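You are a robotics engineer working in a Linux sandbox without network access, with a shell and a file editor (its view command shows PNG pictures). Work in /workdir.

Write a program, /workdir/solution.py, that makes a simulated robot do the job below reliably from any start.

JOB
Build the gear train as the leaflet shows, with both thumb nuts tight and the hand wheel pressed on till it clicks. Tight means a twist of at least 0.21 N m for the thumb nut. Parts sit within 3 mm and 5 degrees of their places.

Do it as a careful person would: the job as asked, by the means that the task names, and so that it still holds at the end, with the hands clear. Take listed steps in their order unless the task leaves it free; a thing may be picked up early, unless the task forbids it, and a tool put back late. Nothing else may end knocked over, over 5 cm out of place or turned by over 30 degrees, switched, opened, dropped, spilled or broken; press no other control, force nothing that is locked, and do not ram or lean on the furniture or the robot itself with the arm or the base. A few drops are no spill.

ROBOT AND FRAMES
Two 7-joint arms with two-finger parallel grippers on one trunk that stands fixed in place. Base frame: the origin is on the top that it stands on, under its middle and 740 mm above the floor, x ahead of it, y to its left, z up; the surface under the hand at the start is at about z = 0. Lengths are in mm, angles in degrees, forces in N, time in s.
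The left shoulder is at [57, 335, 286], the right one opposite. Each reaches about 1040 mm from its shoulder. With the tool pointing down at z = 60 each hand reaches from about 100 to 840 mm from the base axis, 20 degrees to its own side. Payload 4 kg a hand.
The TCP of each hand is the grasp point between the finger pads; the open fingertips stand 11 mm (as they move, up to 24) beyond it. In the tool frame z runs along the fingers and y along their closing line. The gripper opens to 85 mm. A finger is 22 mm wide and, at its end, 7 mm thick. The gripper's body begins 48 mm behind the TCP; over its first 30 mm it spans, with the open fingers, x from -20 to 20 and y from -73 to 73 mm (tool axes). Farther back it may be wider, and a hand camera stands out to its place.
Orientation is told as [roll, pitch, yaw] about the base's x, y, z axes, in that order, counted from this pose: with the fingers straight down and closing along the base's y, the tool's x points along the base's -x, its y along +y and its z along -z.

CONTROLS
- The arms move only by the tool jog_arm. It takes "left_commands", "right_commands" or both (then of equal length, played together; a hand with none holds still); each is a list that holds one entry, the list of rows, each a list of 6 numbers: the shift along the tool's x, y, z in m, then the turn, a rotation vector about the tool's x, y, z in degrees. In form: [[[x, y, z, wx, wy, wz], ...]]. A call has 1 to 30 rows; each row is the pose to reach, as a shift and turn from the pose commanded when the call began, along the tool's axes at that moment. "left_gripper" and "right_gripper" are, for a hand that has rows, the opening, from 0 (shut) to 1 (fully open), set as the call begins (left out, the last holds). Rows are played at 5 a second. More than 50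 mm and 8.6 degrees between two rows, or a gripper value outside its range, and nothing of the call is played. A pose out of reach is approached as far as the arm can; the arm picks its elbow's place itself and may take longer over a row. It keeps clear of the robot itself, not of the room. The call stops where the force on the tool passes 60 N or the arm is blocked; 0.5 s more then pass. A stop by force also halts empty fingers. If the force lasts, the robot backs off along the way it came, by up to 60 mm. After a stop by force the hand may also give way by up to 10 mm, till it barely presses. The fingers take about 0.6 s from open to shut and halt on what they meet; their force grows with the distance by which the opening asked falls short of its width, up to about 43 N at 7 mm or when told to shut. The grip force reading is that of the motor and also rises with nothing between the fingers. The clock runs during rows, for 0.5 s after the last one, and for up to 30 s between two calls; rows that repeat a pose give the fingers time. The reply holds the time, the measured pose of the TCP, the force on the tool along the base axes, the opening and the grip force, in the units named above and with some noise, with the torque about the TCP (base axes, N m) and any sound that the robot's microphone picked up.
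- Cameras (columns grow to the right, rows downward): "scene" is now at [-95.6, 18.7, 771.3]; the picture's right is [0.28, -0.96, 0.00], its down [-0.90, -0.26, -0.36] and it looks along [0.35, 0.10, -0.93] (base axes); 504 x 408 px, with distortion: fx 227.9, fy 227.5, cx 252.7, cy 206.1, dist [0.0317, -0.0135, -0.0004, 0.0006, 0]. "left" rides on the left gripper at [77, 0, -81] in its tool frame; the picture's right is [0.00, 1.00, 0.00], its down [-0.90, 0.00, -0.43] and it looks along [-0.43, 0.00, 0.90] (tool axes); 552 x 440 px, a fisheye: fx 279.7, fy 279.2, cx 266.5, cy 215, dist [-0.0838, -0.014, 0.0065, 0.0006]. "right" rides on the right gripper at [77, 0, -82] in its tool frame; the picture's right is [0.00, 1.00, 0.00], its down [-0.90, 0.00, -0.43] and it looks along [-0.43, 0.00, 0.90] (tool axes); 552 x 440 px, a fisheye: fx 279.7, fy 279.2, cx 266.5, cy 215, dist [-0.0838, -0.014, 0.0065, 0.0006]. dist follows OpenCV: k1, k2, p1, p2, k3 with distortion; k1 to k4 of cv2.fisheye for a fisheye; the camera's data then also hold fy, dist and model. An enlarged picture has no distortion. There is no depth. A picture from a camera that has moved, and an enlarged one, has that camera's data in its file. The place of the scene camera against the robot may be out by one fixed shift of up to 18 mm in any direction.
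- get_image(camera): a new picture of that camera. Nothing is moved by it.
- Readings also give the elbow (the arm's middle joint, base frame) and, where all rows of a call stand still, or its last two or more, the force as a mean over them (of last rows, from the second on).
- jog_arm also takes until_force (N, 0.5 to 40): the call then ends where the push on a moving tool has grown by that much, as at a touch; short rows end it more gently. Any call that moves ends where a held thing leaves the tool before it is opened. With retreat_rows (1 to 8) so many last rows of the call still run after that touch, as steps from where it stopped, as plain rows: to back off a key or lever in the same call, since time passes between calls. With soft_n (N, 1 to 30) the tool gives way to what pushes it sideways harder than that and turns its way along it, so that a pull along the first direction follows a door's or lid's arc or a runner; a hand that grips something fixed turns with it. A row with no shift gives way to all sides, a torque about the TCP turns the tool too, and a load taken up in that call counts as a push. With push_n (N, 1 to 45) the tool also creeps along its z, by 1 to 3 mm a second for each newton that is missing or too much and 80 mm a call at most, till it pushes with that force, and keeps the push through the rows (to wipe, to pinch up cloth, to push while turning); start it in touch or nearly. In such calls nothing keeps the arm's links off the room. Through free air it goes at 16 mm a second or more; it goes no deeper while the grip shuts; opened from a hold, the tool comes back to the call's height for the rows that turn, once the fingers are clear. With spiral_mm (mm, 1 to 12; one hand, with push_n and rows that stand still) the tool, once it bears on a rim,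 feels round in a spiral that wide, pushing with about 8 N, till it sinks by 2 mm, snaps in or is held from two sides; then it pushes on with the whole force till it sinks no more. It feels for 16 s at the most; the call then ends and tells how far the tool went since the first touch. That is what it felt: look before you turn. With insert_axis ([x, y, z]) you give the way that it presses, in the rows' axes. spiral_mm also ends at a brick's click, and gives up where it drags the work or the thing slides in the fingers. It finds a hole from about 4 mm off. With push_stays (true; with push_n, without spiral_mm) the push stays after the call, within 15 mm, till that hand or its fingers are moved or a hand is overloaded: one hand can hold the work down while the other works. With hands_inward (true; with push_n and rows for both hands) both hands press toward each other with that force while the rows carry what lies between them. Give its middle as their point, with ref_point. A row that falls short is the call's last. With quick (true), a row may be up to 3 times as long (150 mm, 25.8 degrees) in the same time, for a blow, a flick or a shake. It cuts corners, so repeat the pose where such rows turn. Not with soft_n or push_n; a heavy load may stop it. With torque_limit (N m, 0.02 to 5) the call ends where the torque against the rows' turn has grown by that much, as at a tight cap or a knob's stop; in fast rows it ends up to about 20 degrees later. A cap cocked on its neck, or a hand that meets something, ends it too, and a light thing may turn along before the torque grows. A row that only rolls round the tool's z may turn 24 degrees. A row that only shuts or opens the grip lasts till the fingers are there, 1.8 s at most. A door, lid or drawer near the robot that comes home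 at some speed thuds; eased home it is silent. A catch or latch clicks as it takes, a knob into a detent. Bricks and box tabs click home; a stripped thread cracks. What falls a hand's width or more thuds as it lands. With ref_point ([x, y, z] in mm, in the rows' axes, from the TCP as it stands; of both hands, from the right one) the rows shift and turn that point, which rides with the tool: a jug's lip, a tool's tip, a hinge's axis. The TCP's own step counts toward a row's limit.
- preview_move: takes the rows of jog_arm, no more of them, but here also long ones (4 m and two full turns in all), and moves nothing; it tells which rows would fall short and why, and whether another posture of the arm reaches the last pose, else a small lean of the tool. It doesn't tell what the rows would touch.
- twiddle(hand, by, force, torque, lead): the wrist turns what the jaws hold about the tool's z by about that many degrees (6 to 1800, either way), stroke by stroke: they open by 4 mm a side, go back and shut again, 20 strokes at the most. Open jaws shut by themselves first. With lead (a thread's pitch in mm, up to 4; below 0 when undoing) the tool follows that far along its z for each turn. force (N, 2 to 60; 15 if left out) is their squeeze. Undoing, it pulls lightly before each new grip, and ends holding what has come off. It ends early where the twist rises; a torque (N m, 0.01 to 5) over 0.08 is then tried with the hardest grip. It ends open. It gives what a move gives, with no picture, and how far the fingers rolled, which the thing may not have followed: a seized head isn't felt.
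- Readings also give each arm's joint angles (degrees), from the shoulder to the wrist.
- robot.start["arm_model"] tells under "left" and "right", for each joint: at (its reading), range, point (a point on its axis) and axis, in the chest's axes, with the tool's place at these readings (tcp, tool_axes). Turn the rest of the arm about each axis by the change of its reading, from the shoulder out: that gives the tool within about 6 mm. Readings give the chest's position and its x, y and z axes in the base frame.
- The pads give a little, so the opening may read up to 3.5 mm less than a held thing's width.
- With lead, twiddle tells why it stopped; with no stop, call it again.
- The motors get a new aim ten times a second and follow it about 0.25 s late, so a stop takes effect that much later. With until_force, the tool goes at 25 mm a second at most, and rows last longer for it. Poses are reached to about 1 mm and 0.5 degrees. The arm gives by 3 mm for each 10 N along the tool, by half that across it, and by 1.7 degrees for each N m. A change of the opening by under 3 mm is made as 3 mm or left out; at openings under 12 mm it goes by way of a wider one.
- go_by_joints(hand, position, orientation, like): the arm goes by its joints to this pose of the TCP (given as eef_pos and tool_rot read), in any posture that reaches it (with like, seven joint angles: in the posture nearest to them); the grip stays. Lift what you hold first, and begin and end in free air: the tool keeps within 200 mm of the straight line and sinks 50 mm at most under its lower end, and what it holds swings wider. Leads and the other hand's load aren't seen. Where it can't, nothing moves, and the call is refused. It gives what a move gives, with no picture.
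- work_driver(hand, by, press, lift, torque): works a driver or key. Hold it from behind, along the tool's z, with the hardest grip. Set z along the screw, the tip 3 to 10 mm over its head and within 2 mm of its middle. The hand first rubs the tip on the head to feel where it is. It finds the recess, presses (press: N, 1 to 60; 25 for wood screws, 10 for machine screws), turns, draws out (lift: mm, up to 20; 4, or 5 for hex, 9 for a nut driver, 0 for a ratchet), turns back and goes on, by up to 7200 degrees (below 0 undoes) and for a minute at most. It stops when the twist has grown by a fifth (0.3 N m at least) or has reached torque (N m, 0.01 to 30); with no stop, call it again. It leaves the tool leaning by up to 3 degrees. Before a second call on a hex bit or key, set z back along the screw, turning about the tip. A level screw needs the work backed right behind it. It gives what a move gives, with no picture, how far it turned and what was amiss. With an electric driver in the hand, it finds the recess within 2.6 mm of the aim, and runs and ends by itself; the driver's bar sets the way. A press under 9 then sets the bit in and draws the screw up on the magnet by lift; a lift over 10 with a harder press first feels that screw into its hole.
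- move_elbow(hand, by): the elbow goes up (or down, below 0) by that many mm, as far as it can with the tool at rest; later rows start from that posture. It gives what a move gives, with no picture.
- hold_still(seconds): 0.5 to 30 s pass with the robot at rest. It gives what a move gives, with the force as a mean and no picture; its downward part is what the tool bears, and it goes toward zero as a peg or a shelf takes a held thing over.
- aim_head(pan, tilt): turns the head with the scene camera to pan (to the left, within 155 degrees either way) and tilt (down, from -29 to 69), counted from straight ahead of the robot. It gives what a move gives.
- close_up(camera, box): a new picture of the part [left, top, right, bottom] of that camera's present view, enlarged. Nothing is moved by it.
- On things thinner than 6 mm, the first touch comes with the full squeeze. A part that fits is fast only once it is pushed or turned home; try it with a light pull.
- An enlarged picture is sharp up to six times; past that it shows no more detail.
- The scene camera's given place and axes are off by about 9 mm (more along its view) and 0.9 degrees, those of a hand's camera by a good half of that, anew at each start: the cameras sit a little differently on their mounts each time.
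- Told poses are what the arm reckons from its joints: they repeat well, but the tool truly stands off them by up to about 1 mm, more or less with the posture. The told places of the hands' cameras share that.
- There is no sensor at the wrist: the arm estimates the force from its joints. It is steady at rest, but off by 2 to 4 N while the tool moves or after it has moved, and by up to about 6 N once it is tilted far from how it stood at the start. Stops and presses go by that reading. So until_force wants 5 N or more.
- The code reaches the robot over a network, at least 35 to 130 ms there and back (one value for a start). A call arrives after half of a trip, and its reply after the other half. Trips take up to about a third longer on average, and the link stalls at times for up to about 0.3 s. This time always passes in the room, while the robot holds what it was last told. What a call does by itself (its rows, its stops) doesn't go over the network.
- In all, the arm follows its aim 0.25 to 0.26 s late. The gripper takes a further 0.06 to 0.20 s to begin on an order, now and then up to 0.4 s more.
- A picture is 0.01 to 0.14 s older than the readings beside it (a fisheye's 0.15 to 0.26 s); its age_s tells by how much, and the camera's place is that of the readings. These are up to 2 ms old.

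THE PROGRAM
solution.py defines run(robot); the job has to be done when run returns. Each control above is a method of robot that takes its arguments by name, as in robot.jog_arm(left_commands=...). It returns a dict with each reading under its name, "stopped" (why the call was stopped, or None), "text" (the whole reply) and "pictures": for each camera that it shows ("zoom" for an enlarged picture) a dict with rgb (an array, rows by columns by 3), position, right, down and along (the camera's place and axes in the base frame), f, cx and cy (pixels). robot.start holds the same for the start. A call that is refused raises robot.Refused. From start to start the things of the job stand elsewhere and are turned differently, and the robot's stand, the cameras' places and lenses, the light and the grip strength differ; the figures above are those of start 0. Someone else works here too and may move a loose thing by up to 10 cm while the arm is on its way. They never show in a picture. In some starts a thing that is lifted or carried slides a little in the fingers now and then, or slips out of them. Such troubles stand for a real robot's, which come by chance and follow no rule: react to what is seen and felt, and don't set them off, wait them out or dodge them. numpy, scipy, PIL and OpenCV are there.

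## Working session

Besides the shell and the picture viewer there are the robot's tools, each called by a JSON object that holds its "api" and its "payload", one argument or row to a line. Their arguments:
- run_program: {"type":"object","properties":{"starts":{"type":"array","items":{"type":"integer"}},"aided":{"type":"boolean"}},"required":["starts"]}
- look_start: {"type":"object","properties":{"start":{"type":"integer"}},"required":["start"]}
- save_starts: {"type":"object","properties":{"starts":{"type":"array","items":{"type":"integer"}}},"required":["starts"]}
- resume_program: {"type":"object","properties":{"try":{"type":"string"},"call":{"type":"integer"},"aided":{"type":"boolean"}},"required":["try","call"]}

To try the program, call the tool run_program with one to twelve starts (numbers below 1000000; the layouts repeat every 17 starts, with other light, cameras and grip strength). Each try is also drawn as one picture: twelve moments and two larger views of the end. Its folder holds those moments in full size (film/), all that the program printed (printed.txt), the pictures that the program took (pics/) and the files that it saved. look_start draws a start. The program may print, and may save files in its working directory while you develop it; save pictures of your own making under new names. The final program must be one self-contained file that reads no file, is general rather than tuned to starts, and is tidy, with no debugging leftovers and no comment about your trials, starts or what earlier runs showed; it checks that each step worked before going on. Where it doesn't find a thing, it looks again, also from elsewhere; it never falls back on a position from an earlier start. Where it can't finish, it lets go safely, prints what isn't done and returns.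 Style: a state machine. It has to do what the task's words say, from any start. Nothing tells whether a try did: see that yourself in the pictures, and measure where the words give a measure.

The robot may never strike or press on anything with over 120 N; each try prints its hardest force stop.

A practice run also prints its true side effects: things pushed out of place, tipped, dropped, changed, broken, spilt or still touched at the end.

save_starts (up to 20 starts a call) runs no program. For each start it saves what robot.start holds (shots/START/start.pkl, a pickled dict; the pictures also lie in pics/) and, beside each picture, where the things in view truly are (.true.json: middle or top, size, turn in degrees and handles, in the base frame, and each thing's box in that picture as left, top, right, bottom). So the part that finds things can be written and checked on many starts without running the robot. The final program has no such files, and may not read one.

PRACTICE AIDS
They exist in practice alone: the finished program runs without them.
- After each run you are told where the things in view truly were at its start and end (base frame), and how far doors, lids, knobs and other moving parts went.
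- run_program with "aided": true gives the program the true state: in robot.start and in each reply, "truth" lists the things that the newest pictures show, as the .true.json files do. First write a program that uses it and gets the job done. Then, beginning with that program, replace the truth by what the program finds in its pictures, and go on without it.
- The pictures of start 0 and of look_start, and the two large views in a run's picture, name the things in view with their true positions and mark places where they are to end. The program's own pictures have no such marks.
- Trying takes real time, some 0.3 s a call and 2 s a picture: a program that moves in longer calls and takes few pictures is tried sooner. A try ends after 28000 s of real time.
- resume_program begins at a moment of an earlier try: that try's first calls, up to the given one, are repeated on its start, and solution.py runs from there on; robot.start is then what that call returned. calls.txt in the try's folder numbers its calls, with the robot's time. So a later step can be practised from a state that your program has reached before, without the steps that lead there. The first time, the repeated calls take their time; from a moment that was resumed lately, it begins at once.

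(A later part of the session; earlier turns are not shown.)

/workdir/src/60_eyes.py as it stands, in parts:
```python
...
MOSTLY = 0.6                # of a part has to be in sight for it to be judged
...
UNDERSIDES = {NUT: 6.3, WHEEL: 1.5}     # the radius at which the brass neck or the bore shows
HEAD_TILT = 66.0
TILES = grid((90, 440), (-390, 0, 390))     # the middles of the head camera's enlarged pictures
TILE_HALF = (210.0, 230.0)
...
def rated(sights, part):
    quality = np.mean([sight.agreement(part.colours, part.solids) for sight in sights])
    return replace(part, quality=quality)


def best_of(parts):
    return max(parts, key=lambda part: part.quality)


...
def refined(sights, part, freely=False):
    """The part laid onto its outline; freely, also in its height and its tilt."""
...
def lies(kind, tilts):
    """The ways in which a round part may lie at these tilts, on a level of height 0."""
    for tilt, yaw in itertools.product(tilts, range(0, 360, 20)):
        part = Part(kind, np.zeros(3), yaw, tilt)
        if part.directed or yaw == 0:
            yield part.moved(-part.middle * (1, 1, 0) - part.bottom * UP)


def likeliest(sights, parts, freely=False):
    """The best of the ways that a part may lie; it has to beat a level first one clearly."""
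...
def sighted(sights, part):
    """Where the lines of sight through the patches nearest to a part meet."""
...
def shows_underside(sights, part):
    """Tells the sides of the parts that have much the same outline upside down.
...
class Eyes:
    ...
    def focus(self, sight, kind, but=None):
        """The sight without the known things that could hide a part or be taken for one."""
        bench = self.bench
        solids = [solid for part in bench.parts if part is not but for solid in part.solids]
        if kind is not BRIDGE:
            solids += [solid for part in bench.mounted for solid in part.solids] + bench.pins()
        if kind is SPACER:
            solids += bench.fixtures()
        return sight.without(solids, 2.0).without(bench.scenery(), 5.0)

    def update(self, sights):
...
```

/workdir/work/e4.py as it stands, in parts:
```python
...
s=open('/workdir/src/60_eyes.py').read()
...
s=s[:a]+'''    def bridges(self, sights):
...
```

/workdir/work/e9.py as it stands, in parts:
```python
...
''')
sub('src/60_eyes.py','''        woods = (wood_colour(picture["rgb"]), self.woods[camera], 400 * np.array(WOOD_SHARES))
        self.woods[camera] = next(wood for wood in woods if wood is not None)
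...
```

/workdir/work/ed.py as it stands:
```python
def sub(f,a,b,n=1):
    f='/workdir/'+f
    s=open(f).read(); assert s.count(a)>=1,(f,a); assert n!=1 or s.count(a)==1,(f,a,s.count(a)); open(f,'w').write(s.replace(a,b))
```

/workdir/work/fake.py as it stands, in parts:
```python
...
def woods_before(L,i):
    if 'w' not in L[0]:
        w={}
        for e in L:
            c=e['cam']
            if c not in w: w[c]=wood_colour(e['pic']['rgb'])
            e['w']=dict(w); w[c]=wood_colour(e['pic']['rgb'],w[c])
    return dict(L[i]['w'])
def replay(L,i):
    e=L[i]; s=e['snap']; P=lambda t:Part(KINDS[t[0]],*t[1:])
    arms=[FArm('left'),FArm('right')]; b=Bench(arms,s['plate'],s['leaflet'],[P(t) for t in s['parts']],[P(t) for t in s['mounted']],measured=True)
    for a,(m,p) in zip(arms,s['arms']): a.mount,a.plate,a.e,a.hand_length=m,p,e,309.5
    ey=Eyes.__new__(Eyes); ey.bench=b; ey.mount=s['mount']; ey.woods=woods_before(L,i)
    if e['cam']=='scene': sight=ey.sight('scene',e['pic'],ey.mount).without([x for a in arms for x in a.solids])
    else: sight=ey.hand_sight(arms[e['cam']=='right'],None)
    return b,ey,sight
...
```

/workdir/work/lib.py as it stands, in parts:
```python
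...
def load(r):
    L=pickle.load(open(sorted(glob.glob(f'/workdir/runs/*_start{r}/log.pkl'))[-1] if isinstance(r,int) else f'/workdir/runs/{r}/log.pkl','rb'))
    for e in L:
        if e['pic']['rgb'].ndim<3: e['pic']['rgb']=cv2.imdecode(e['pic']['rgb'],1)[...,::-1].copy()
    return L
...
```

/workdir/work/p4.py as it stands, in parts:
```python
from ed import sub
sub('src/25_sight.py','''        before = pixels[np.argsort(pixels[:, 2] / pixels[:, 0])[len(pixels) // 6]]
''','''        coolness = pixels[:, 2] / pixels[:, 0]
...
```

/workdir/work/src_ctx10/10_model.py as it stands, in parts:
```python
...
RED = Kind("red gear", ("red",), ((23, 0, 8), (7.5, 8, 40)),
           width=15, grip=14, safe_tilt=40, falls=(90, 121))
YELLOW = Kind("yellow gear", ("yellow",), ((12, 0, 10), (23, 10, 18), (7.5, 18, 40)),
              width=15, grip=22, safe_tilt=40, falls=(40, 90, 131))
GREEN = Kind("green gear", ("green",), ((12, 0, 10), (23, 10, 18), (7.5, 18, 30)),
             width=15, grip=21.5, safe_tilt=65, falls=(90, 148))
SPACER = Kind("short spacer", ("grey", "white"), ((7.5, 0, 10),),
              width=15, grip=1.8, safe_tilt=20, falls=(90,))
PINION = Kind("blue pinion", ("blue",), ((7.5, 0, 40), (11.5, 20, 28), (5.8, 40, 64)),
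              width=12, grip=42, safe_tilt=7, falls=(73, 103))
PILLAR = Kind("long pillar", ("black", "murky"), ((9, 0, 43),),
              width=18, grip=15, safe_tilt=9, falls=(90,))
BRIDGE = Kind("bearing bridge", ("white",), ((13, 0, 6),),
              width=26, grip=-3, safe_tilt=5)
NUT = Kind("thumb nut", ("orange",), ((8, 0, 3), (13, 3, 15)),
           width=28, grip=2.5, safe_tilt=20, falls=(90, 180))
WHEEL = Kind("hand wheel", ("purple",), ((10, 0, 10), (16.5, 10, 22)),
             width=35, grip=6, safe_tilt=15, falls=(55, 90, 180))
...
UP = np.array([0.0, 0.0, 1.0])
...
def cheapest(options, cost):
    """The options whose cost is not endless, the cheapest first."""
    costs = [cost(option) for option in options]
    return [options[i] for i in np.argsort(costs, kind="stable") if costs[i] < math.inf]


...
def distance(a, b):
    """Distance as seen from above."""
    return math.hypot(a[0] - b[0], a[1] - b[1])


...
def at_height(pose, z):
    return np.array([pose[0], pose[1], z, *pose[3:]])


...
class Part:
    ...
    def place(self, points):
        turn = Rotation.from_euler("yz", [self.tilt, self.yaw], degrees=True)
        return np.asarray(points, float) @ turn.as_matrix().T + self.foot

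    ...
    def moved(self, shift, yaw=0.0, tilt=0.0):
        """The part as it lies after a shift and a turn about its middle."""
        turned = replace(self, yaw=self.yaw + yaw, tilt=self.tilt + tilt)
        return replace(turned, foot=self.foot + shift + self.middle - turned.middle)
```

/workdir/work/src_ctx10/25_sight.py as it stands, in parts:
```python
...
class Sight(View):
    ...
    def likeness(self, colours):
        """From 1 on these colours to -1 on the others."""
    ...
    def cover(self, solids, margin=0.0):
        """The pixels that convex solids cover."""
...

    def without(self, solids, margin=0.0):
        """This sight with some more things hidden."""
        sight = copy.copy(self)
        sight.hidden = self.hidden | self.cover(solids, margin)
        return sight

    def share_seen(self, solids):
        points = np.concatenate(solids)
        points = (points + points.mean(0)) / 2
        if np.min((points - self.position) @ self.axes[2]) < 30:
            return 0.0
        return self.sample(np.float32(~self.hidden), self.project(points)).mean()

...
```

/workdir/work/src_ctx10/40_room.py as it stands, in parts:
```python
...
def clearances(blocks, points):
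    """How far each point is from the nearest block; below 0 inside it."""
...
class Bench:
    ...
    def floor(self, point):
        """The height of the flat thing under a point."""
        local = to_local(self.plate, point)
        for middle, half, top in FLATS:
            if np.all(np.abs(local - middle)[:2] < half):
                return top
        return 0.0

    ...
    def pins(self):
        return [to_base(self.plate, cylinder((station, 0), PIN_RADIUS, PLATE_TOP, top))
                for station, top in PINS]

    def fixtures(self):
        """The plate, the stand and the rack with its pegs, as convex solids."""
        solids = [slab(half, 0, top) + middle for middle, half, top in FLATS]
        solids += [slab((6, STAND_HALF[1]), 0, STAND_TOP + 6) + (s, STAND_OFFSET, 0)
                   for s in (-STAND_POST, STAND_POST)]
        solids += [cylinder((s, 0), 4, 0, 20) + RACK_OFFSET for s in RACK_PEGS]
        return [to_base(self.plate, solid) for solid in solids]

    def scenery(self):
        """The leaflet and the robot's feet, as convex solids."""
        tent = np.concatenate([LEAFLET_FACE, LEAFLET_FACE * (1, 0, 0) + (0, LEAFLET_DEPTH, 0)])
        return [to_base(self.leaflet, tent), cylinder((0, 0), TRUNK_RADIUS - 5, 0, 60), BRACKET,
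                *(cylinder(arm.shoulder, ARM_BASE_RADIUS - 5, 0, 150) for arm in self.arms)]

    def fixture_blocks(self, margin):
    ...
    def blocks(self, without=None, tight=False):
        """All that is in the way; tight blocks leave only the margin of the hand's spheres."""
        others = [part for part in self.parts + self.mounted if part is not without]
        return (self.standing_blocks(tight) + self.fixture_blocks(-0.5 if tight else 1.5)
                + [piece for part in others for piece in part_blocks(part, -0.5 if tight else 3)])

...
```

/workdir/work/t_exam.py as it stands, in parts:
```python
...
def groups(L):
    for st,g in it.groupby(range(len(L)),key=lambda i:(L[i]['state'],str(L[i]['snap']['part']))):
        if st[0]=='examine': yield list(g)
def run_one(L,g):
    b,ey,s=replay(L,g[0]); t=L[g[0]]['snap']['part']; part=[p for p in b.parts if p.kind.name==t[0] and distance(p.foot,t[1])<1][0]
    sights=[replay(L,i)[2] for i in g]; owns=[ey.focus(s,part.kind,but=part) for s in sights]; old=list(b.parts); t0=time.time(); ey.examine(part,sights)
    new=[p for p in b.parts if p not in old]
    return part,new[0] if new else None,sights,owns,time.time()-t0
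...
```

```bash
cd /workdir/work && python3 t_exam.py 039_start243 039_start245 039_start247 2>&1 | cut -c1-150
```

```text
039_start243 29 3 red gear tilt 121/120 q 0.94 err [ 0.  -0.8  0.7] 0.9s 
039_start243 38 3 red gear tilt 121/120 q 0.83 err [0.1 0.3 0.7] 0.9s 
039_start243 43 3 red gear tilt -0/0 q 0.93 err [-0.6 -0.1 -0. ] 0.8s 
039_start243 67 3 short spacer tilt 0/0 q 1.00 err [-0.4 -1.3  0. ] 0.6s 
039_start243 72 3 short spacer tilt -0/0 q 1.00 err [-0.   0.   4.7] 0.6s <<<
039_start243 86 3 green gear tilt 0/4 q 0.88 err [ -1.2   1.  -11. ] 0.8s <<<
039_start243 99 3 green gear tilt 0/4 q 0.88 err [ -1.5   1.5 -11. ] 0.8s <<<
039_start243 148 3 green gear tilt 0/4 q 0.87 err [ -0.4   1.1 -11. ] 0.8s <<<
039_start243 161 3 blue pinion tilt 0/0 q 0.80 err [-0.4  0.5  0. ] 0.9s 
039_start243 176 3 long pillar tilt 0/0 q 0.85 err [-1.5 -0.1  0.5] 0.6s 
039_start243 182 3 long pillar tilt 90/90 q 0.99 err [-0.4  0.6  1. ] 0.6s 
039_start243 210 3 thumb nut tilt 0/0 q 0.96 err [-0.7  0.  -0.5] 0.7s 
039_start243 227 3 hand wheel tilt 180/180 q 0.93 err [-0.3 -0.1  0. ] 0.8s 
039_start243 232 3 hand wheel tilt 61/57 q 0.99 err [-0.3  0.6  2.3] 0.7s 
039_start243 237 3 hand wheel tilt 0/0 q 0.96 err [-0.8  0.7  0. ] 0.7s 
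039_start245 30 3 red gear tilt 102/105 q 0.91 err [-0.1 -0.3  1.3] 0.8s 
039_start245 35 3 red gear tilt -0/0 q 0.93 err [ 0.2  0.2 -0. ] 0.8s 
039_start247 30 3 red gear tilt -0/0 q 0.92 err [ 0.2 -0.9 -0. ] 0.8s 
039_start247 45 3 yellow gear tilt 90/81 q 0.88 err [-0.6  0.5 -4. ] 1.0s <<<
039_start247 51 3 yellow gear tilt 0/0 q 0.92 err [-0.3  0.7 -0. ] 1.0s 
039_start247 65 3 short spacer tilt 90/90 q 1.00 err [ 0.3 -0.3  0.5] 0.6s 
039_start247 70 14 short spacer tilt 0/90 q 0.98 err [   5.7 -307.4   -2. ] 0.0s <<<
039_start247 132 3 green gear tilt -0/0 q 0.92 err [-0.4 -0.5 -0. ] 0.7s 
039_start247 144 3 green gear tilt 148/170 q 0.92 err [ 1.1 -2.   0.7] 0.8s <<<
039_start247 149 3 green gear tilt 148/180 q 0.91 err [ 0.3 -0.3  1.7] 0.8s <<<
039_start247 154 3 green gear tilt -0/0 q 0.92 err [ 0.6 -0.2 -0. ] 0.7s 
039_start247 160 3 blue pinion tilt 103/103 q 0.95 err [-0.2 -0.6 -0.1] 0.9s 
039_start247 176 3 long pillar tilt 0/0 q 0.83 err [0.5 0.7 0.5] 0.7s 
039_start247 182 14 long pillar tilt 90/0 q 0.97 err [ 47.3  70.4 -34. ] 0.0s <<<
```

View /workdir/work/m.png

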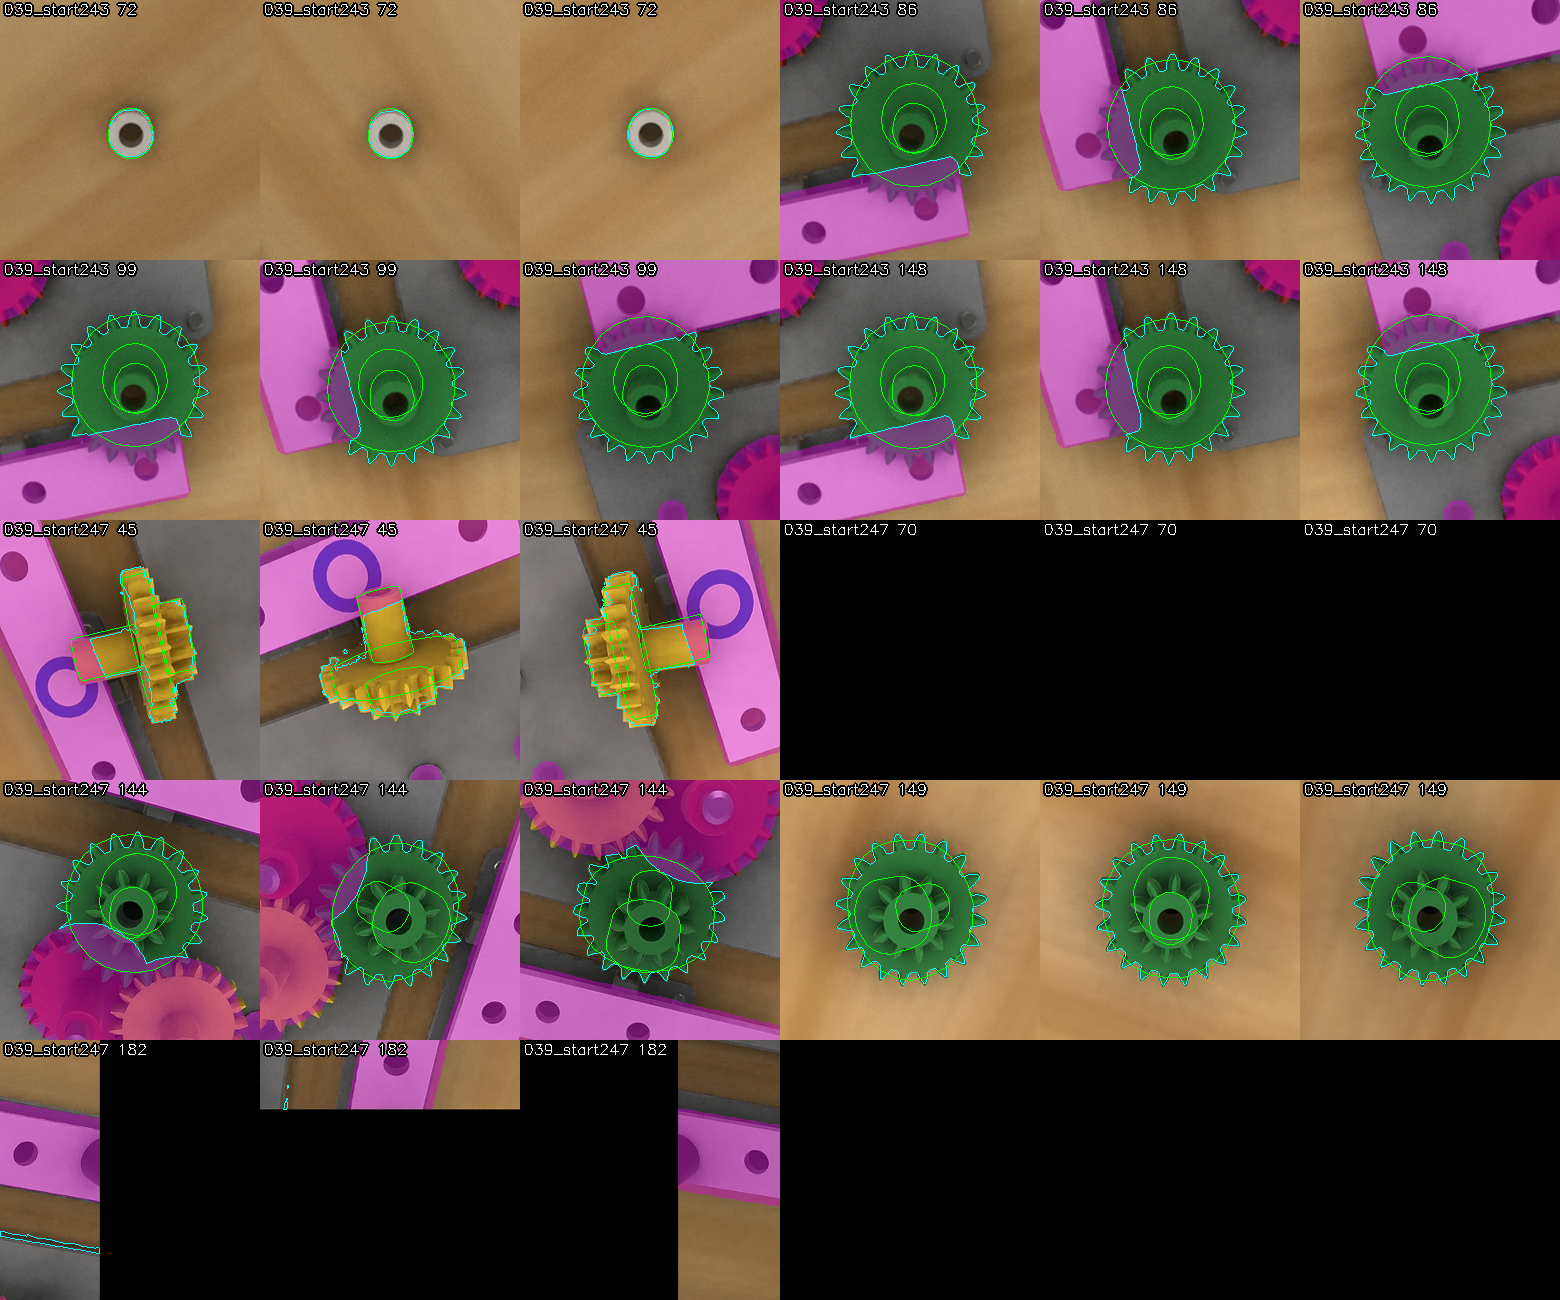

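```bash
cd /workdir/work && cat t_all.py; cat t_appr.py; cat t_ghost.py; ls -la ../runs/*/log.pkl | awk '{print $9}' | cut -d/ -f3 | cut -c1-3 | uniq -c | tr '\n' ' '
```

```text
# replay take_stock groups and approach pictures of logged runs; report misses/false ones
from fake import *
import itertools as it, glob
from multiprocessing import Pool
def one(r):
    L=load(r); out=[]
    if 'snap' not in L[0]: return []
    for st,g in it.groupby(range(len(L)),key=lambda i:L[i]['state']):
        g=list(g)
        if st=='take_stock':
            b,ey,s=replay(L,g[0]); ey.update([replay(L,i)[2] for i in g[:6]])
            T=[t for t in {(t['name'],tuple(t['centre'])):t for i in g for t in L[i]['truth'] or []}.values() if t['name'] in KINDS and KINDS[t['name']] in b.wanted() and not any(distance(m.foot,t['centre'])<6 for m in b.mounted)]
            for t in T:
                if not any(distance(p.place((0,0,p.kind.height/2)),t['centre'])<14 for p in b.loose(KINDS[t['name']])): out.append(f"{r} {g[0]} MISS {t['name']} {t['centre']} {t['tilt']}")
            for p in b.parts:
                if not any(t['name']==p.kind.name and distance(p.place((0,0,p.kind.height/2)),t['centre'])<14 for e in L for t in e['truth'] or []): out.append(f"{r} {g[0]} FALSE {p.kind.name} {p.foot.round()} {p.tilt:.0f} q{p.quality:.2f}")
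    return out
if __name__=='__main__':
    runs=[f.split('/')[-2] for pat in sys.argv[1:] for f in sorted(glob.glob(f'/workdir/runs/{pat}*/log.pkl'))]
    with Pool(4) as p:
        for o in p.imap(one,runs):
            for l in o: print(l)
# replay approach pictures: position error and wrong tilt, per kind
from fake import *
from multiprocessing import Pool
def one(r):
    L=load(r); out=[]
    if 'snap' not in L[0]: return []
    for i,e in enumerate(L):
        if e['state']!='approach' or KINDS[e['kind']].name not in os.environ.get('K',e['kind']): continue
        b,ey,s=replay(L,i); k=KINDS[e['kind']]; was=Part(k,*e['snap']['part'][1:])
        T=[t for t in e['truth'] or [] if t['name']==k.name and distance(t['centre'],was.middle)<25]
        if not T: continue
        ey.follow(s,k); ey.discover(ey.focus(s,k),k)
        c=[p for p in b.loose(k) if distance(p.middle,was.middle)<25]; t=T[0]
        out.append((r,i,k.name,t['tilt'],c and round(c[0].tilt),c and distance(c[0].place((0,0,k.height/2)),t['centre']),c and c[0].quality))
    return out
if __name__=='__main__':
    runs=[f.split('/')[-2] for pat in sys.argv[1:] for f in sorted(glob.glob(f'/workdir/runs/{pat}*/log.pkl'))]
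    with Pool(4) as p: R=sum(p.map(one,runs),[])
    for k in KINDS:
        g=np.array([x[5:] for x in R if x[2]==k and x[4]!=[] and x[3]<5])
        if len(g): print(k,len(g),'err',np.percentile(g[:,0],[50,90,100]),'q',np.percentile(g[:,1],[0,10,50]))
    for x in R:
        if x[4]==[] or abs(x[3]-x[4])>12 and not(x[2] in('short spacer','long pillar') and abs(180-x[3]-x[4])<12) or x[5]>3: print(x)
from fake import *
import sys
runs=[100,102,105,112,120,121,122,126,130,132]
for r in runs:
    L=load(r); arms=[FArm('left'),FArm('right')]; b=Bench(arms); b.plate=tplate(L); b.leaflet=tleaf(L); out=[]
    w={}
    for i,e in enumerate(L):
        if e['tag'] not in('search','take_stock','approach','examine') or e['step']>6: continue
        wc=wood_colour(e['pic']['rgb']); w[e['cam']]=wc if wc is not None else w.get(e['cam'])
        if w[e['cam']] is None: continue
        s=Sight(e['pic'],np.zeros(6),w[e['cam']])
        so=[]
        for a in arms:
            a.e=e; a.hand_length=309.5
            if e['cam']=='scene': so+=Arm.solids.fget(a)
            elif e['cam']==a.side: so+=[(rad*BALL+c)@a.axes.T+a.position for *c,rad in hand_spheres(a.opening) if c[2]>-80]
        s=s.without(so,1.5).without(b.scenery(),5)
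        ey=Eyes.__new__(Eyes); ey.bench=b; b.parts=[]
        ey.discover(s,PILLAR)
        for p in b.parts:
            T=[t for q in L[max(0,i-3):i+3] for t in q['truth'] or [] if t['name']=='long pillar']
            d=min([distance(t['centre'],p.middle) for t in T]+[99])
            m=s.cover(p.solids)&~s.hidden; bl=(s.gaps['black']<s.gaps['murky'])[m].mean()
            big=s.cover(p.solids,12)&~s.cover(p.solids,5); o=(s.maps[PILLAR.colours]>0)[big].mean()
            out.append((d>25,float(round(p.quality,2)),e["cam"][0],round(p.tilt),float(round(o,2)),i,p.foot.round().tolist()))
    real=[o for o in out if not o[0]]
    print(r,len(real),"ghosts",[o[1:] for o in out if o[0]])
      1 004       1 005       1 007       3 010       1 014      11 016       8 022       8 023       6 024       4 025      10 026      12 027       2 029       4 032      12 033       8 035      10 036       4 038      10 039 
```

```bash
cd /workdir/work && cat > t_exset.py <<'EOF'
# build: python3 t_exset.py build ; evaluate: python3 t_exset.py NAME [compare-with]
from t_exam import *
from multiprocessing import Pool
def build(r):
    try: L=load(r)
    except Exception: return []
    if not L or 'snap' not in L[0]: return []
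    out=[]; seen=set(); woods_before(L,0)
    for g in groups(L):
        t=L[g[0]]['snap']['part']; T=[x for i in g for x in L[i]['truth'] or [] if x['name']==t[0]]
        if not T or t[0]=='bearing bridge': continue
        x=min(T,key=lambda x:distance(x['centre'],t[1]))
        key=(tuple(x['centre']),distance(x['centre'],t[1])>40)
        if key in seen: continue
        seen.add(key)
        out.append((r,g[0],x,[dict(L[i],truth=None,pic=dict(L[i]['pic'],rgb=cv2.imencode('.png',L[i]['pic']['rgb'])[1])) for i in g[:7]]))
    return out
def unpack(E): return [dict(e,pic=dict(e['pic'],rgb=cv2.imdecode(e['pic']['rgb'],1))) for e in E]
def judge(c):
    r,i,x,E=c; L=unpack(E)
    try: part,p,sights,owns,dt=run_one(L,range(len(L)))
    except IndexError: return (r,i,x['name'],None)
    if p is None: return (r,i,x['name'],'lost',distance(x['centre'],part.middle))
    e=p.place((0,0,p.kind.height/2))-x['centre']; f=(lambda t:min(t,180-t)) if p.kind in(PILLAR,SPACER) else (lambda t:t)
    return (r,i,x['name'],round(f(p.tilt)),f(x['tilt']),round(float(p.quality),2),e.round(1))
def bad(o): return o[3] is not None and (o[4]<40 if o[3]=='lost' else np.linalg.norm(o[6])>4 or abs(o[3]-o[4])>10)
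if __name__=='__main__':
    if sys.argv[1]=='build':
        runs=[f.split('/')[-2] for f in sorted(glob.glob('/workdir/runs/*/log.pkl'))]
        with Pool(2) as p: R=sum(p.map(build,runs,1),[])
        pickle.dump(R,open('exam_set.pkl','wb')); print(len(R))
    else:
        R=pickle.load(open('exam_set.pkl','rb'))
        with Pool(2) as p: O=p.map(judge,R,4)
        pickle.dump(O,open(f'exam_{sys.argv[1]}.pkl','wb')); print(len(O),'bad',sum(map(bad,O)))
        B=pickle.load(open(f'exam_{sys.argv[2]}.pkl','rb')) if sys.argv[2:] else None
        for k,o in enumerate(O):
            if B is None and bad(o): print(*o)
            elif B and bad(o)!=bad(B[k]): print('WORSE' if bad(o) else 'better',*o,'| was',*B[k][3:])
EOF
time timeout 570 python3 t_exset.py build
```

```text
418
real	0m54.657s
user	1m35.593s
sys	0m4.927s
```

```bash
cd /workdir/work && export OMP_NUM_THREADS=1 OPENBLAS_NUM_THREADS=1 && time timeout 570 python3 t_exset.py base
```

```text
418 bad 38
022_start131 29 red gear 0 14 0.92 [-3.1 -3.3  3.2]
022_start131 105 long pillar 90 90 0.75 [-2.9  2.9  1. ]
024_start137 49 green gear 0 29 0.89 [ 1.1 -2.  -5. ]
024_start137 60 green gear 0 23 0.91 [ 0.8 -1.5 -4. ]
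024_start147 126 hand wheel 180 169 0.98 [0.3 0.1 1.8]
025_start151 72 thumb nut 91 90 0.98 [0.1 0.2 4.8]
029_start184 62 green gear 148 180 0.9 [0.6 0.1 1.7]
029_start184 95 green gear 148 180 0.9 [ 0.7 -0.3  1.7]
032_start191 40 green gear 148 180 0.91 [0.9 0.2 1.7]
032_start191 45 green gear 148 180 0.91 [0.5 0.5 1.7]
032_start191 50 green gear 148 180 0.91 [1.1 0.6 1.7]
036_start227 169 long pillar 61 76 0.82 [0.1 1.  2. ]
036_start228 146 hand wheel 94 90 0.93 [-0.2 -0.   6.9]
036_start232 86 short spacer lost 35.200418451409774
036_start234 32 yellow gear 0 16 0.91 [ 1.7 -2.7 -7. ]
036_start234 97 blue pinion 73 87 0.94 [0.1 0.7 1.5]
036_start240 29 red gear 121 135 0.83 [-1.6  0.1  6.7]
036_start241 42 red gear 0 157 0.9 [ 1.3 -6.9 32.3]
039_start242 152 hand wheel 0 152 0.97 [ -2.2  -1.4 -10. ]
039_start243 72 short spacer 0 0 1.0 [-0.   0.   4.7]
039_start243 86 green gear 0 4 0.88 [ -1.2   1.  -11. ]
039_start243 99 green gear 0 4 0.88 [ -1.5   1.5 -11. ]
039_start243 148 green gear 0 4 0.87 [ -0.4   1.1 -11. ]
039_start246 100 thumb nut 180 160 0.97 [-0.4  0.1  1. ]
039_start246 111 thumb nut 180 160 0.98 [-0.4  0.2  1.3]
039_start246 122 thumb nut 180 163 0.97 [-0.1  0.3  1.9]
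039_start246 144 thumb nut 180 164 0.95 [ 0.1 -0.1 -3.5]
039_start247 45 yellow gear 90 81 0.88 [-0.6  0.5 -4. ]
039_start247 70 short spacer 0 90 0.98 [   5.7 -307.4   -2. ]
039_start247 144 green gear 148 170 0.92 [ 1.1 -2.   0.7]
039_start247 149 green gear 148 180 0.91 [ 0.3 -0.3  1.7]
039_start247 182 long pillar 90 0 0.97 [ 47.3  70.4 -34. ]
039_start248 44 yellow gear 0 25 0.89 [ 2.9 -3.2 -4. ]
039_start248 176 green gear 148 180 0.91 [ 1.8 -1.5  1.7]
039_start248 274 hand wheel 0 56 0.93 [ 2.6 -2.2 -4. ]
039_start251 51 short spacer 0 0 1.0 [0.2 0.3 4. ]
039_start251 65 green gear 63 121 0.9 [ 2.  -1.   3.2]
039_start251 70 green gear 148 180 0.91 [0.1 1.  1.7]
real	4m23.505s
user	8m4.323s
sys	0m6.801s
```

```bash
cd /workdir/runs && grep -H "left the tool\|slipped" */printed.txt | sed 's/\/printed.txt//; s/:.*\(red gear\|yellow gear\|green gear\|short spacer\|blue pinion\|long pillar\|thumb nut\|hand wheel\|bearing bridge\):/ \1:/' | cut -c1-90 | awk -F' ' '{print $2,$3}' | sort | uniq -c; cd ../work; python3 t_drop.py 245:2:3 248:3:3 247:3:3 250:1:1 250:2:3; cat ../runs/039_start250/printed.txt | head
```

```text
      5 blue pinion:
      6 green gear:
      2 hand wheel:
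      7 long pillar:
      4 red gear:
      3 short spacer:
      6 thumb nut:
      7 yellow gear:
248 short spacer 56 [-98.  72.  27.] tilt 0
247 short spacer 60 [-35. -60.   7.] tilt 90
250 red gear 25 [  10. -164.   20.] tilt 0
250 short spacer 45 [-67.   9.  25.] tilt 0
DROP red gear at [-73.  -4. 136.]
red gear: it is not on its pin
E DROP short spacer at [-65.   8. 124.]
S E S E S E short spacer: it is nowhere to be seen
S FAILED short spacer
E DROP long pillar at [-71.  26. 137.]
long pillar: it is not on its pin
E E M DROP long pillar at [-98.  50. 141.]
E Mt E R E DROP hand wheel at [ 54.   0. 127.]
hand wheel: it is not home
```

View /workdir/work/m.png

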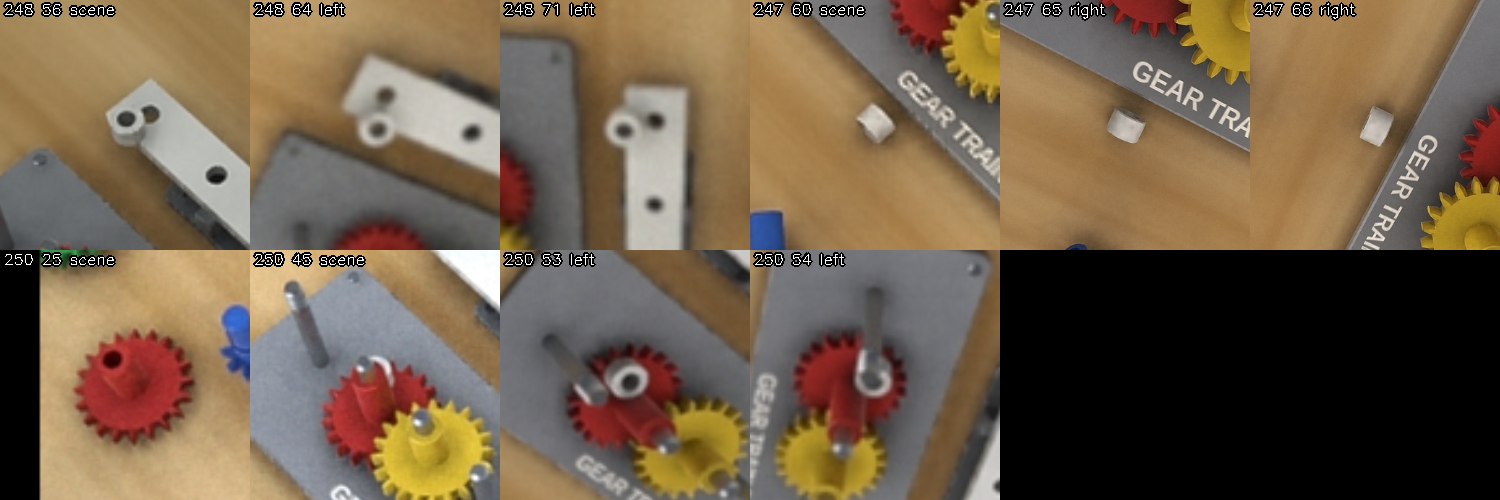

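```bash
cd /workdir/work && cat ../runs/039_start244/printed.txt | head -30; grep -n "plan \|SETBACK\|part blue pinion" ../runs/039_start244/detail.txt | sed -n 8,50p | cut -c1-170; python3 t_drop.py 244:2:4 244:3:4
```

```text
DROP yellow gear at [-53.  23. 144.]
yellow gear: it is not on its pin
E M E R E S DROP blue pinion at [ 46.  36. 164.]
blue pinion: it is not on its pin
E M blue pinion: the fingers closed to 41.2 mm
E M blue pinion: the fingers closed to 41.2 mm
E M blue pinion: the fingers closed to 40.8 mm
E M blue pinion: the fingers closed to 40.8 mm
E M blue pinion: the fingers closed to 41.2 mm
E M blue pinion: the fingers closed to 40.8 mm
FAILED blue pinion
E E DROP thumb nut at [-98.  -0. 125.]
thumb nut: it is not home
hand wheel: it is not home
hand wheel: it is not home
hand wheel: it is not home
hand wheel: it is not home
hand wheel: it is not home
hand wheel: it is not home
hand wheel: the fingers closed to 40.8 mm
FAILED hand wheel
calls 967 elbow 446.9 cpu 60
256:  plan left [197.2  50.3  -0. ] [659.8   0.   22.   15.   16.    0.    0. ] -45 None
287:  plan left [294.1   2.7  -0. ] [614.8   0.    1.8  15.   16.    0.    0. ] -45 None
314:  plan left [ 112.2 -134.4    0. ] [629.8   0.   21.5  15.   16.    0.    0. ] -45 None
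355:   part blue pinion [ 418.4 -112.3   -0. ] yaw 0 tilt -0 q 0.88  | err [-0.6 -0.3 -0. ] tilt 0
359:  plan left [ 418.4 -112.3   -0. ] [644.8   0.   42.   12.   16.    0.    0. ] -45 None
368:   part blue pinion [ 417.2 -111.3   -0. ] yaw -0 tilt -0 q 0.92  | err [-1.8  0.7 -0. ] tilt 0
380:SETBACK it is not on its pin
398:   part blue pinion [ 373.7 -185.7   20. ] yaw 133 tilt 103 q 0.97  | err [-0.5  0.2 -0.2] tilt 103
412:   part blue pinion [ 372.8 -186.6   20. ] yaw 132 tilt 103 q 0.96 checked | err [-0.9 -0.4 -0.1] tilt 103
416:  plan right [ 372.8 -186.6   20. ] [401.7   0.   32.   64.   16.   -8.    6. ] 55 [236.7  -3.8   0. ]
423:   part blue pinion [ 372.6 -186.9   20. ] yaw 132 tilt 103 q 0.98 checked | err [-1.4 -0.8 -0.1] tilt 103
428:SETBACK the fingers closed to 41.2 mm
448:   part blue pinion [ 368.3 -178.5   20. ] yaw 134 tilt 103 q 0.97  | err [-0.2  0.   0.8] tilt 103
462:   part blue pinion [ 367.2 -178.7   20.1] yaw 133 tilt 103 q 0.95 checked | err [-1.1  0.1  0.9] tilt 103
465:  plan left [ 367.2 -178.7   20.1] [223.   0.  32.  64.  16.   8.   0.] -45 [236.7  -3.8   0. ]
473:   part blue pinion [ 367.8 -178.4   20.1] yaw 133 tilt 103 q 0.97 checked | err [-0.3  0.5  0.9] tilt 103
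480:SETBACK the fingers closed to 41.2 mm
502:   part blue pinion [ 363.1 -173.6   20. ] yaw 133 tilt 103 q 0.98  | err [-0.4  0.1  0.8] tilt 103
516:   part blue pinion [ 362.1 -173.4   20.1] yaw 133 tilt 103 q 0.96 checked | err [-1.3  0.3  0.9] tilt 103
519:  plan left [ 362.1 -173.4   20.1] [403.4   0.   32.   64.   16.   -8.    0. ] -5 [236.7  -3.8   0. ]
526:   part blue pinion [ 362.2 -174.7   20.1] yaw 134 tilt 103 q 0.98 checked | err [-1.5 -1.2  0.9] tilt 103
531:SETBACK the fingers closed to 40.8 mm
552:   part blue pinion [ 357.2 -171.1   20. ] yaw 131 tilt 103 q 0.97  | err [-0.4  0.3  0.8] tilt 103
566:   part blue pinion [ 356.5 -171.    20.1] yaw 131 tilt 103 q 0.95 checked | err [-1.1  0.4  0.9] tilt 103
569:  plan left [ 356.5 -171.    20.1] [221.5   0.   32.   64.   16.    8.    0. ] -45 [236.7  -3.8   0. ]
577:   part blue pinion [ 357.2 -170.6   20.1] yaw 131 tilt 103 q 0.96 checked | err [-0.3  0.9  0.9] tilt 103
583:SETBACK the fingers closed to 40.8 mm
605:   part blue pinion [ 354.6 -166.7   20. ] yaw 132 tilt 103 q 0.96  | err [-0.4  0.3  0.8] tilt 103
619:   part blue pinion [ 354.  -166.7   20.1] yaw 133 tilt 103 q 0.94 checked | err [-1.   0.3  0.9] tilt 103
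622:  plan left [ 354.  -166.7   20.1] [222.5   0.   32.   64.   16.    8.    6. ] -45 [236.7  -3.8   0. ]
630:   part blue pinion [ 354.5 -166.4   20.1] yaw 132 tilt 103 q 0.96 checked | err [-0.4  0.7  0.9] tilt 103
635:SETBACK the fingers closed to 41.2 mm
657:   part blue pinion [ 349.8 -160.3   20. ] yaw 133 tilt 103 q 0.96  | err [-0.6  0.3  0.8] tilt 103
671:   part blue pinion [ 349.1 -160.1   20.1] yaw 134 tilt 103 q 0.94 checked | err [-1.4  0.5  0.9] tilt 103
674:  plan left [ 349.1 -160.1   20.1] [223.6   0.   32.   64.   16.    6.    6. ] -45 [236.7  -3.8   0. ]
682:   part blue pinion [ 349.9 -159.7   20.1] yaw 133 tilt 103 q 0.97 checked | err [-0.4  1.1  0.9] tilt 103
687:SETBACK the fingers closed to 40.8 mm
725:  plan right [ 286.  -351.4    0. ] [359.8 -10.   15.   18.   16.    0.    0. ] -5 [ 256.9 -322.1    0. ]
765:  plan left [ 256.4 -322.5    0. ] [644.8   0.   15.   18.   16.    0.    0. ] -45 None
800:  plan right [ 500.4 -244.4   -0. ] [374.8   0.   15.   18.   16.    0.    0. ] -45 None
833:  plan left [ 364.1 -133.4   16. ] [312.5   0.   -3.   26.   16.    0.    0. ] -45 None
873:  plan left [ 196.7 -259.2    0. ] [644.8   0.    2.5  28.   16.    0.    0. ] -45 None
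895:SETBACK it is not home
244 blue pinion 67 [15. 60. 13.] tilt 103
244 thumb nut 157 [-98.   1.  74.] tilt 0
```

```bash
cd /workdir/work && n=$(grep -n "^DROP" ../runs/039_start245/detail.txt | tail -1 | cut -d: -f1); tail -n +$n ../runs/039_start245/detail.txt | grep "plan \|SETBACK\|part long\|^[A-Z]" | head -70 | cut -c1-170
```

```text
DROP
RECOVER long pillar cpu 63
INSPECT long pillar cpu 63
SETBACK it is not on its pin
RECOVER long pillar cpu 63
TAKE_STOCK long pillar cpu 63
   part long pillar [341.5  60.3   9. ] yaw 43 tilt 90 q 0.83 
   part long pillar [226. -83.   0.] yaw 0 tilt 0 q 0.99 
   part long pillar [371.6 171.9  10. ] yaw 0 tilt 0 q 0.91 
FIND long pillar cpu 64
EXAMINE long pillar cpu 64
   part long pillar [341.5  60.3   9. ] yaw 43 tilt 90 q 0.83 
   part long pillar [226. -83.   0.] yaw 0 tilt 0 q 0.99 
   part long pillar [362.7 173.1  11.4] yaw 3 tilt 13 q 0.93 checked
FIND long pillar cpu 65
EXAMINE long pillar cpu 65
   part long pillar [341.5  60.3   9. ] yaw 43 tilt 90 q 0.83 
   part long pillar [362.7 173.1  11.4] yaw 3 tilt 13 q 0.93 checked
   part long pillar [227. -84.   0.] yaw -0 tilt 0 q 0.83 checked
FIND long pillar cpu 66
CHOOSE_GRASP long pillar cpu 66
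  plan left [227. -84.   0.] [299.5   0.   15.   18.   16.    0.    0. ] 45 None
APPROACH long pillar cpu 66
   part long pillar [341.5  60.3   9. ] yaw 43 tilt 90 q 0.83 
   part long pillar [362.7 173.1  11.4] yaw 3 tilt 13 q 0.93 checked
   part long pillar [226.8 -83.8   0. ] yaw -0 tilt -0 q 0.94 checked
GRASP long pillar cpu 66
CARRY long pillar cpu 66
ALIGN long pillar cpu 66
SEAT long pillar cpu 66
LEAVE long pillar cpu 66
INSPECT long pillar cpu 66
SETBACK it is not on its pin
RECOVER long pillar cpu 66
TAKE_STOCK long pillar cpu 66
   part long pillar [341.5  60.3   9. ] yaw 43 tilt 90 q 0.83 
   part long pillar [354.9 185.9  19. ] yaw -9 tilt 90 q 0.77 
FIND long pillar cpu 67
EXAMINE long pillar cpu 67
   part long pillar [341.5  60.3   9. ] yaw 43 tilt 90 q 0.83 
   part long pillar [368.6 176.1  22.2] yaw -0 tilt 0 q 0.76 checked
FIND long pillar cpu 68
CHOOSE_GRASP long pillar cpu 68
  plan right [368.6 176.1  22.2] [419.5   0.   15.   18.   16.    0.    0. ] 44 None
APPROACH long pillar cpu 68
   part long pillar [341.5  60.3   9. ] yaw 43 tilt 90 q 0.83 
   part long pillar [368.6 176.1  22.2] yaw -0 tilt 0 q 0.76 checked
GRASP long pillar cpu 69
CARRY long pillar cpu 69
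SETBACK the right arm fell short
RECOVER long pillar cpu 69
PUT_ASIDE long pillar cpu 69
CARRY long pillar cpu 69
SET_DOWN long pillar cpu 69
FIND long pillar cpu 69
EXAMINE long pillar cpu 69
   part long pillar [341.5  60.3   9. ] yaw 43 tilt 90 q 0.83 
   part long pillar [291.5 269.1   9. ] yaw 64 tilt 90 q 1.00 checked
FIND long pillar cpu 70
CHOOSE_GRASP long pillar cpu 70
  plan left [291.5 269.1   9. ] [ 64.  -44.   21.5  19.2  16.    0.    0. ] 84 [239.4 315.1   0. ]
APPROACH long pillar cpu 70
   part long pillar [292.6 270.5   9. ] yaw 64 tilt 90 q 0.98 checked
GRASP long pillar cpu 71
CARRY long pillar cpu 71
SET_DOWN long pillar cpu 71
FIND long pillar cpu 71
EXAMINE long pillar cpu 71
   part long pillar [239.1 316.4   0. ] yaw -0 tilt -0 q 0.86 checked
FIND long pillar cpu 72
```

```bash
cd /workdir/work && python3 - <<'EOF'
from ed import sub
sub('src/25_sight.py','''    def without(self, solids, margin=0.0):
        """This sight with some more things hidden."""
        sight = copy.copy(self)
        sight.hidden = self.hidden | self.cover(solids, margin)
        return sight
''','''    def without(self, solids, margin=0.0, but=()):
        """This sight with some more things hidden, but for such colours in front of them."""
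        sight, covered = copy.copy(self), self.cover(solids, margin)
        sight.hidden = self.hidden | (covered & (self.likeness(but) < 0) if but else covered)
        return sight
''')
sub('src/60_eyes.py','''        solids = [solid for part in bench.parts if part is not but for solid in part.solids]
        if kind is not BRIDGE:
            solids += [solid for part in bench.mounted for solid in part.solids] + bench.pins()
        if kind is SPACER:
            solids += bench.fixtures()
        return sight.without(solids, 2.0).without(bench.scenery(), 5.0)
''','''        alike, unlike = [] if kind is BRIDGE else bench.pins(), []
        for part in bench.parts + ([] if kind is BRIDGE else bench.mounted):
            if part is not but:
                (unlike if part.kind in BACKDROPS.get(kind, ()) else alike).extend(part.solids)
        if kind is SPACER:
            alike += bench.fixtures()
        sight = sight.without(unlike, 2.0, but=kind.colours)
        return sight.without(alike, 2.0).without(bench.scenery(), 5.0)
''')
sub('src/60_eyes.py','''HEAD_TILT = 66.0
''','''BACKDROPS = {       # the parts that a part may be dropped on, and is told from by its colour
    RED: (BRIDGE,), YELLOW: (BRIDGE, RED), GREEN: (BRIDGE, RED, YELLOW), PILLAR: (BRIDGE,),
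    SPACER: (RED, YELLOW), PINION: (RED, YELLOW, GREEN), NUT: (BRIDGE, GREEN),
    WHEEL: (BRIDGE, RED, YELLOW, GREEN)}
HEAD_TILT = 66.0
''')
EOF
cat > t_ly.py <<'EOF'
# details of resting vs propped for the exam set
from t_exset import *
def job(c):
    r,i,x,E=c; L=unpack(E); b,ey,s=replay(L,0); t=L[0]['snap']['part']
    ps=[p for p in b.parts if p.kind.name==t[0] and distance(p.foot,t[1])<1]
    if not ps: return None
    part=ps[0]; kind=part.kind
    S=[ey.focus(replay(L,k)[2],kind,but=part) for k in range(len(L))]; sights=[s for s in S if s.share_seen(part.solids)>MOSTLY][:3]
    b.parts.remove(part); o=dict(r=r,i=i,x=x,n=len(sights),d=distance(x['centre'],part.middle))
    if len(sights)<2: return o
    middle=sighted(sights,part)
    falls, tilts = (0, *kind.falls), range(0, 181, 20)
    if kind in (GREEN, *UNDERSIDES):
        order = -1 if shows_underside(sights, Part(kind, middle - kind.centre * UP)) else 1
        falls, tilts = falls[::order][:-1], tilts[::order][:-3]
    below = at_height(middle, b.floor(middle))
    resting = likeliest(sights, [lie.moved(below) for lie in lies(kind, falls)])
    parts=[lie.moved(middle - lie.middle) for lie in lies(kind, tilts)]
    first=refined(sights,parts[0],True); likely = cheapest(parts[1:], lambda part: -rated(sights, part).quality)[:3]
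    best = best_of(refined(sights, part, True) for part in likely)
    f=(lambda t:min(t,180-t)) if kind in(PILLAR,SPACER) else (lambda t:abs(t) if t<180 else 360-t)
    for n,p in (('rest',resting),('first',first),('best',best)):
        o[n]=dict(q=p.quality,tilt=p.tilt,dt=f(p.tilt)-f(x['tilt']),e=p.place((0,0,kind.height/2))-x['centre'],z=p.middle[2],bottom=p.bottom-b.floor(middle),fix=clearances(b.fixture_blocks(0),p.points).min(),all=clearances(b.blocks(tight=True),p.points).min(),floor=b.floor(middle))
    return o
if __name__=='__main__':
    R=pickle.load(open('exam_set.pkl','rb'))
    with Pool(2) as p: O=[o for o in p.map(job,R,4) if o]
    pickle.dump(O,open('ly.pkl','wb'))
    for o in O:
        if o['n']<2: print(o['r'],o['i'],o['x']['name'],o['n'],round(o['d']))
EOF
export OMP_NUM_THREADS=1 OPENBLAS_NUM_THREADS=1; time timeout 570 python3 t_ly.py
```

```text
022_start123 168 long pillar 1 83
022_start128 80 blue pinion 1 3
022_start133 107 blue pinion 1 1
032_start189 34 green gear 1 2
039_start247 70 short spacer 0 307
039_start247 182 long pillar 0 85
real	3m34.199s
user	6m52.776s
sys	0m7.315s
```

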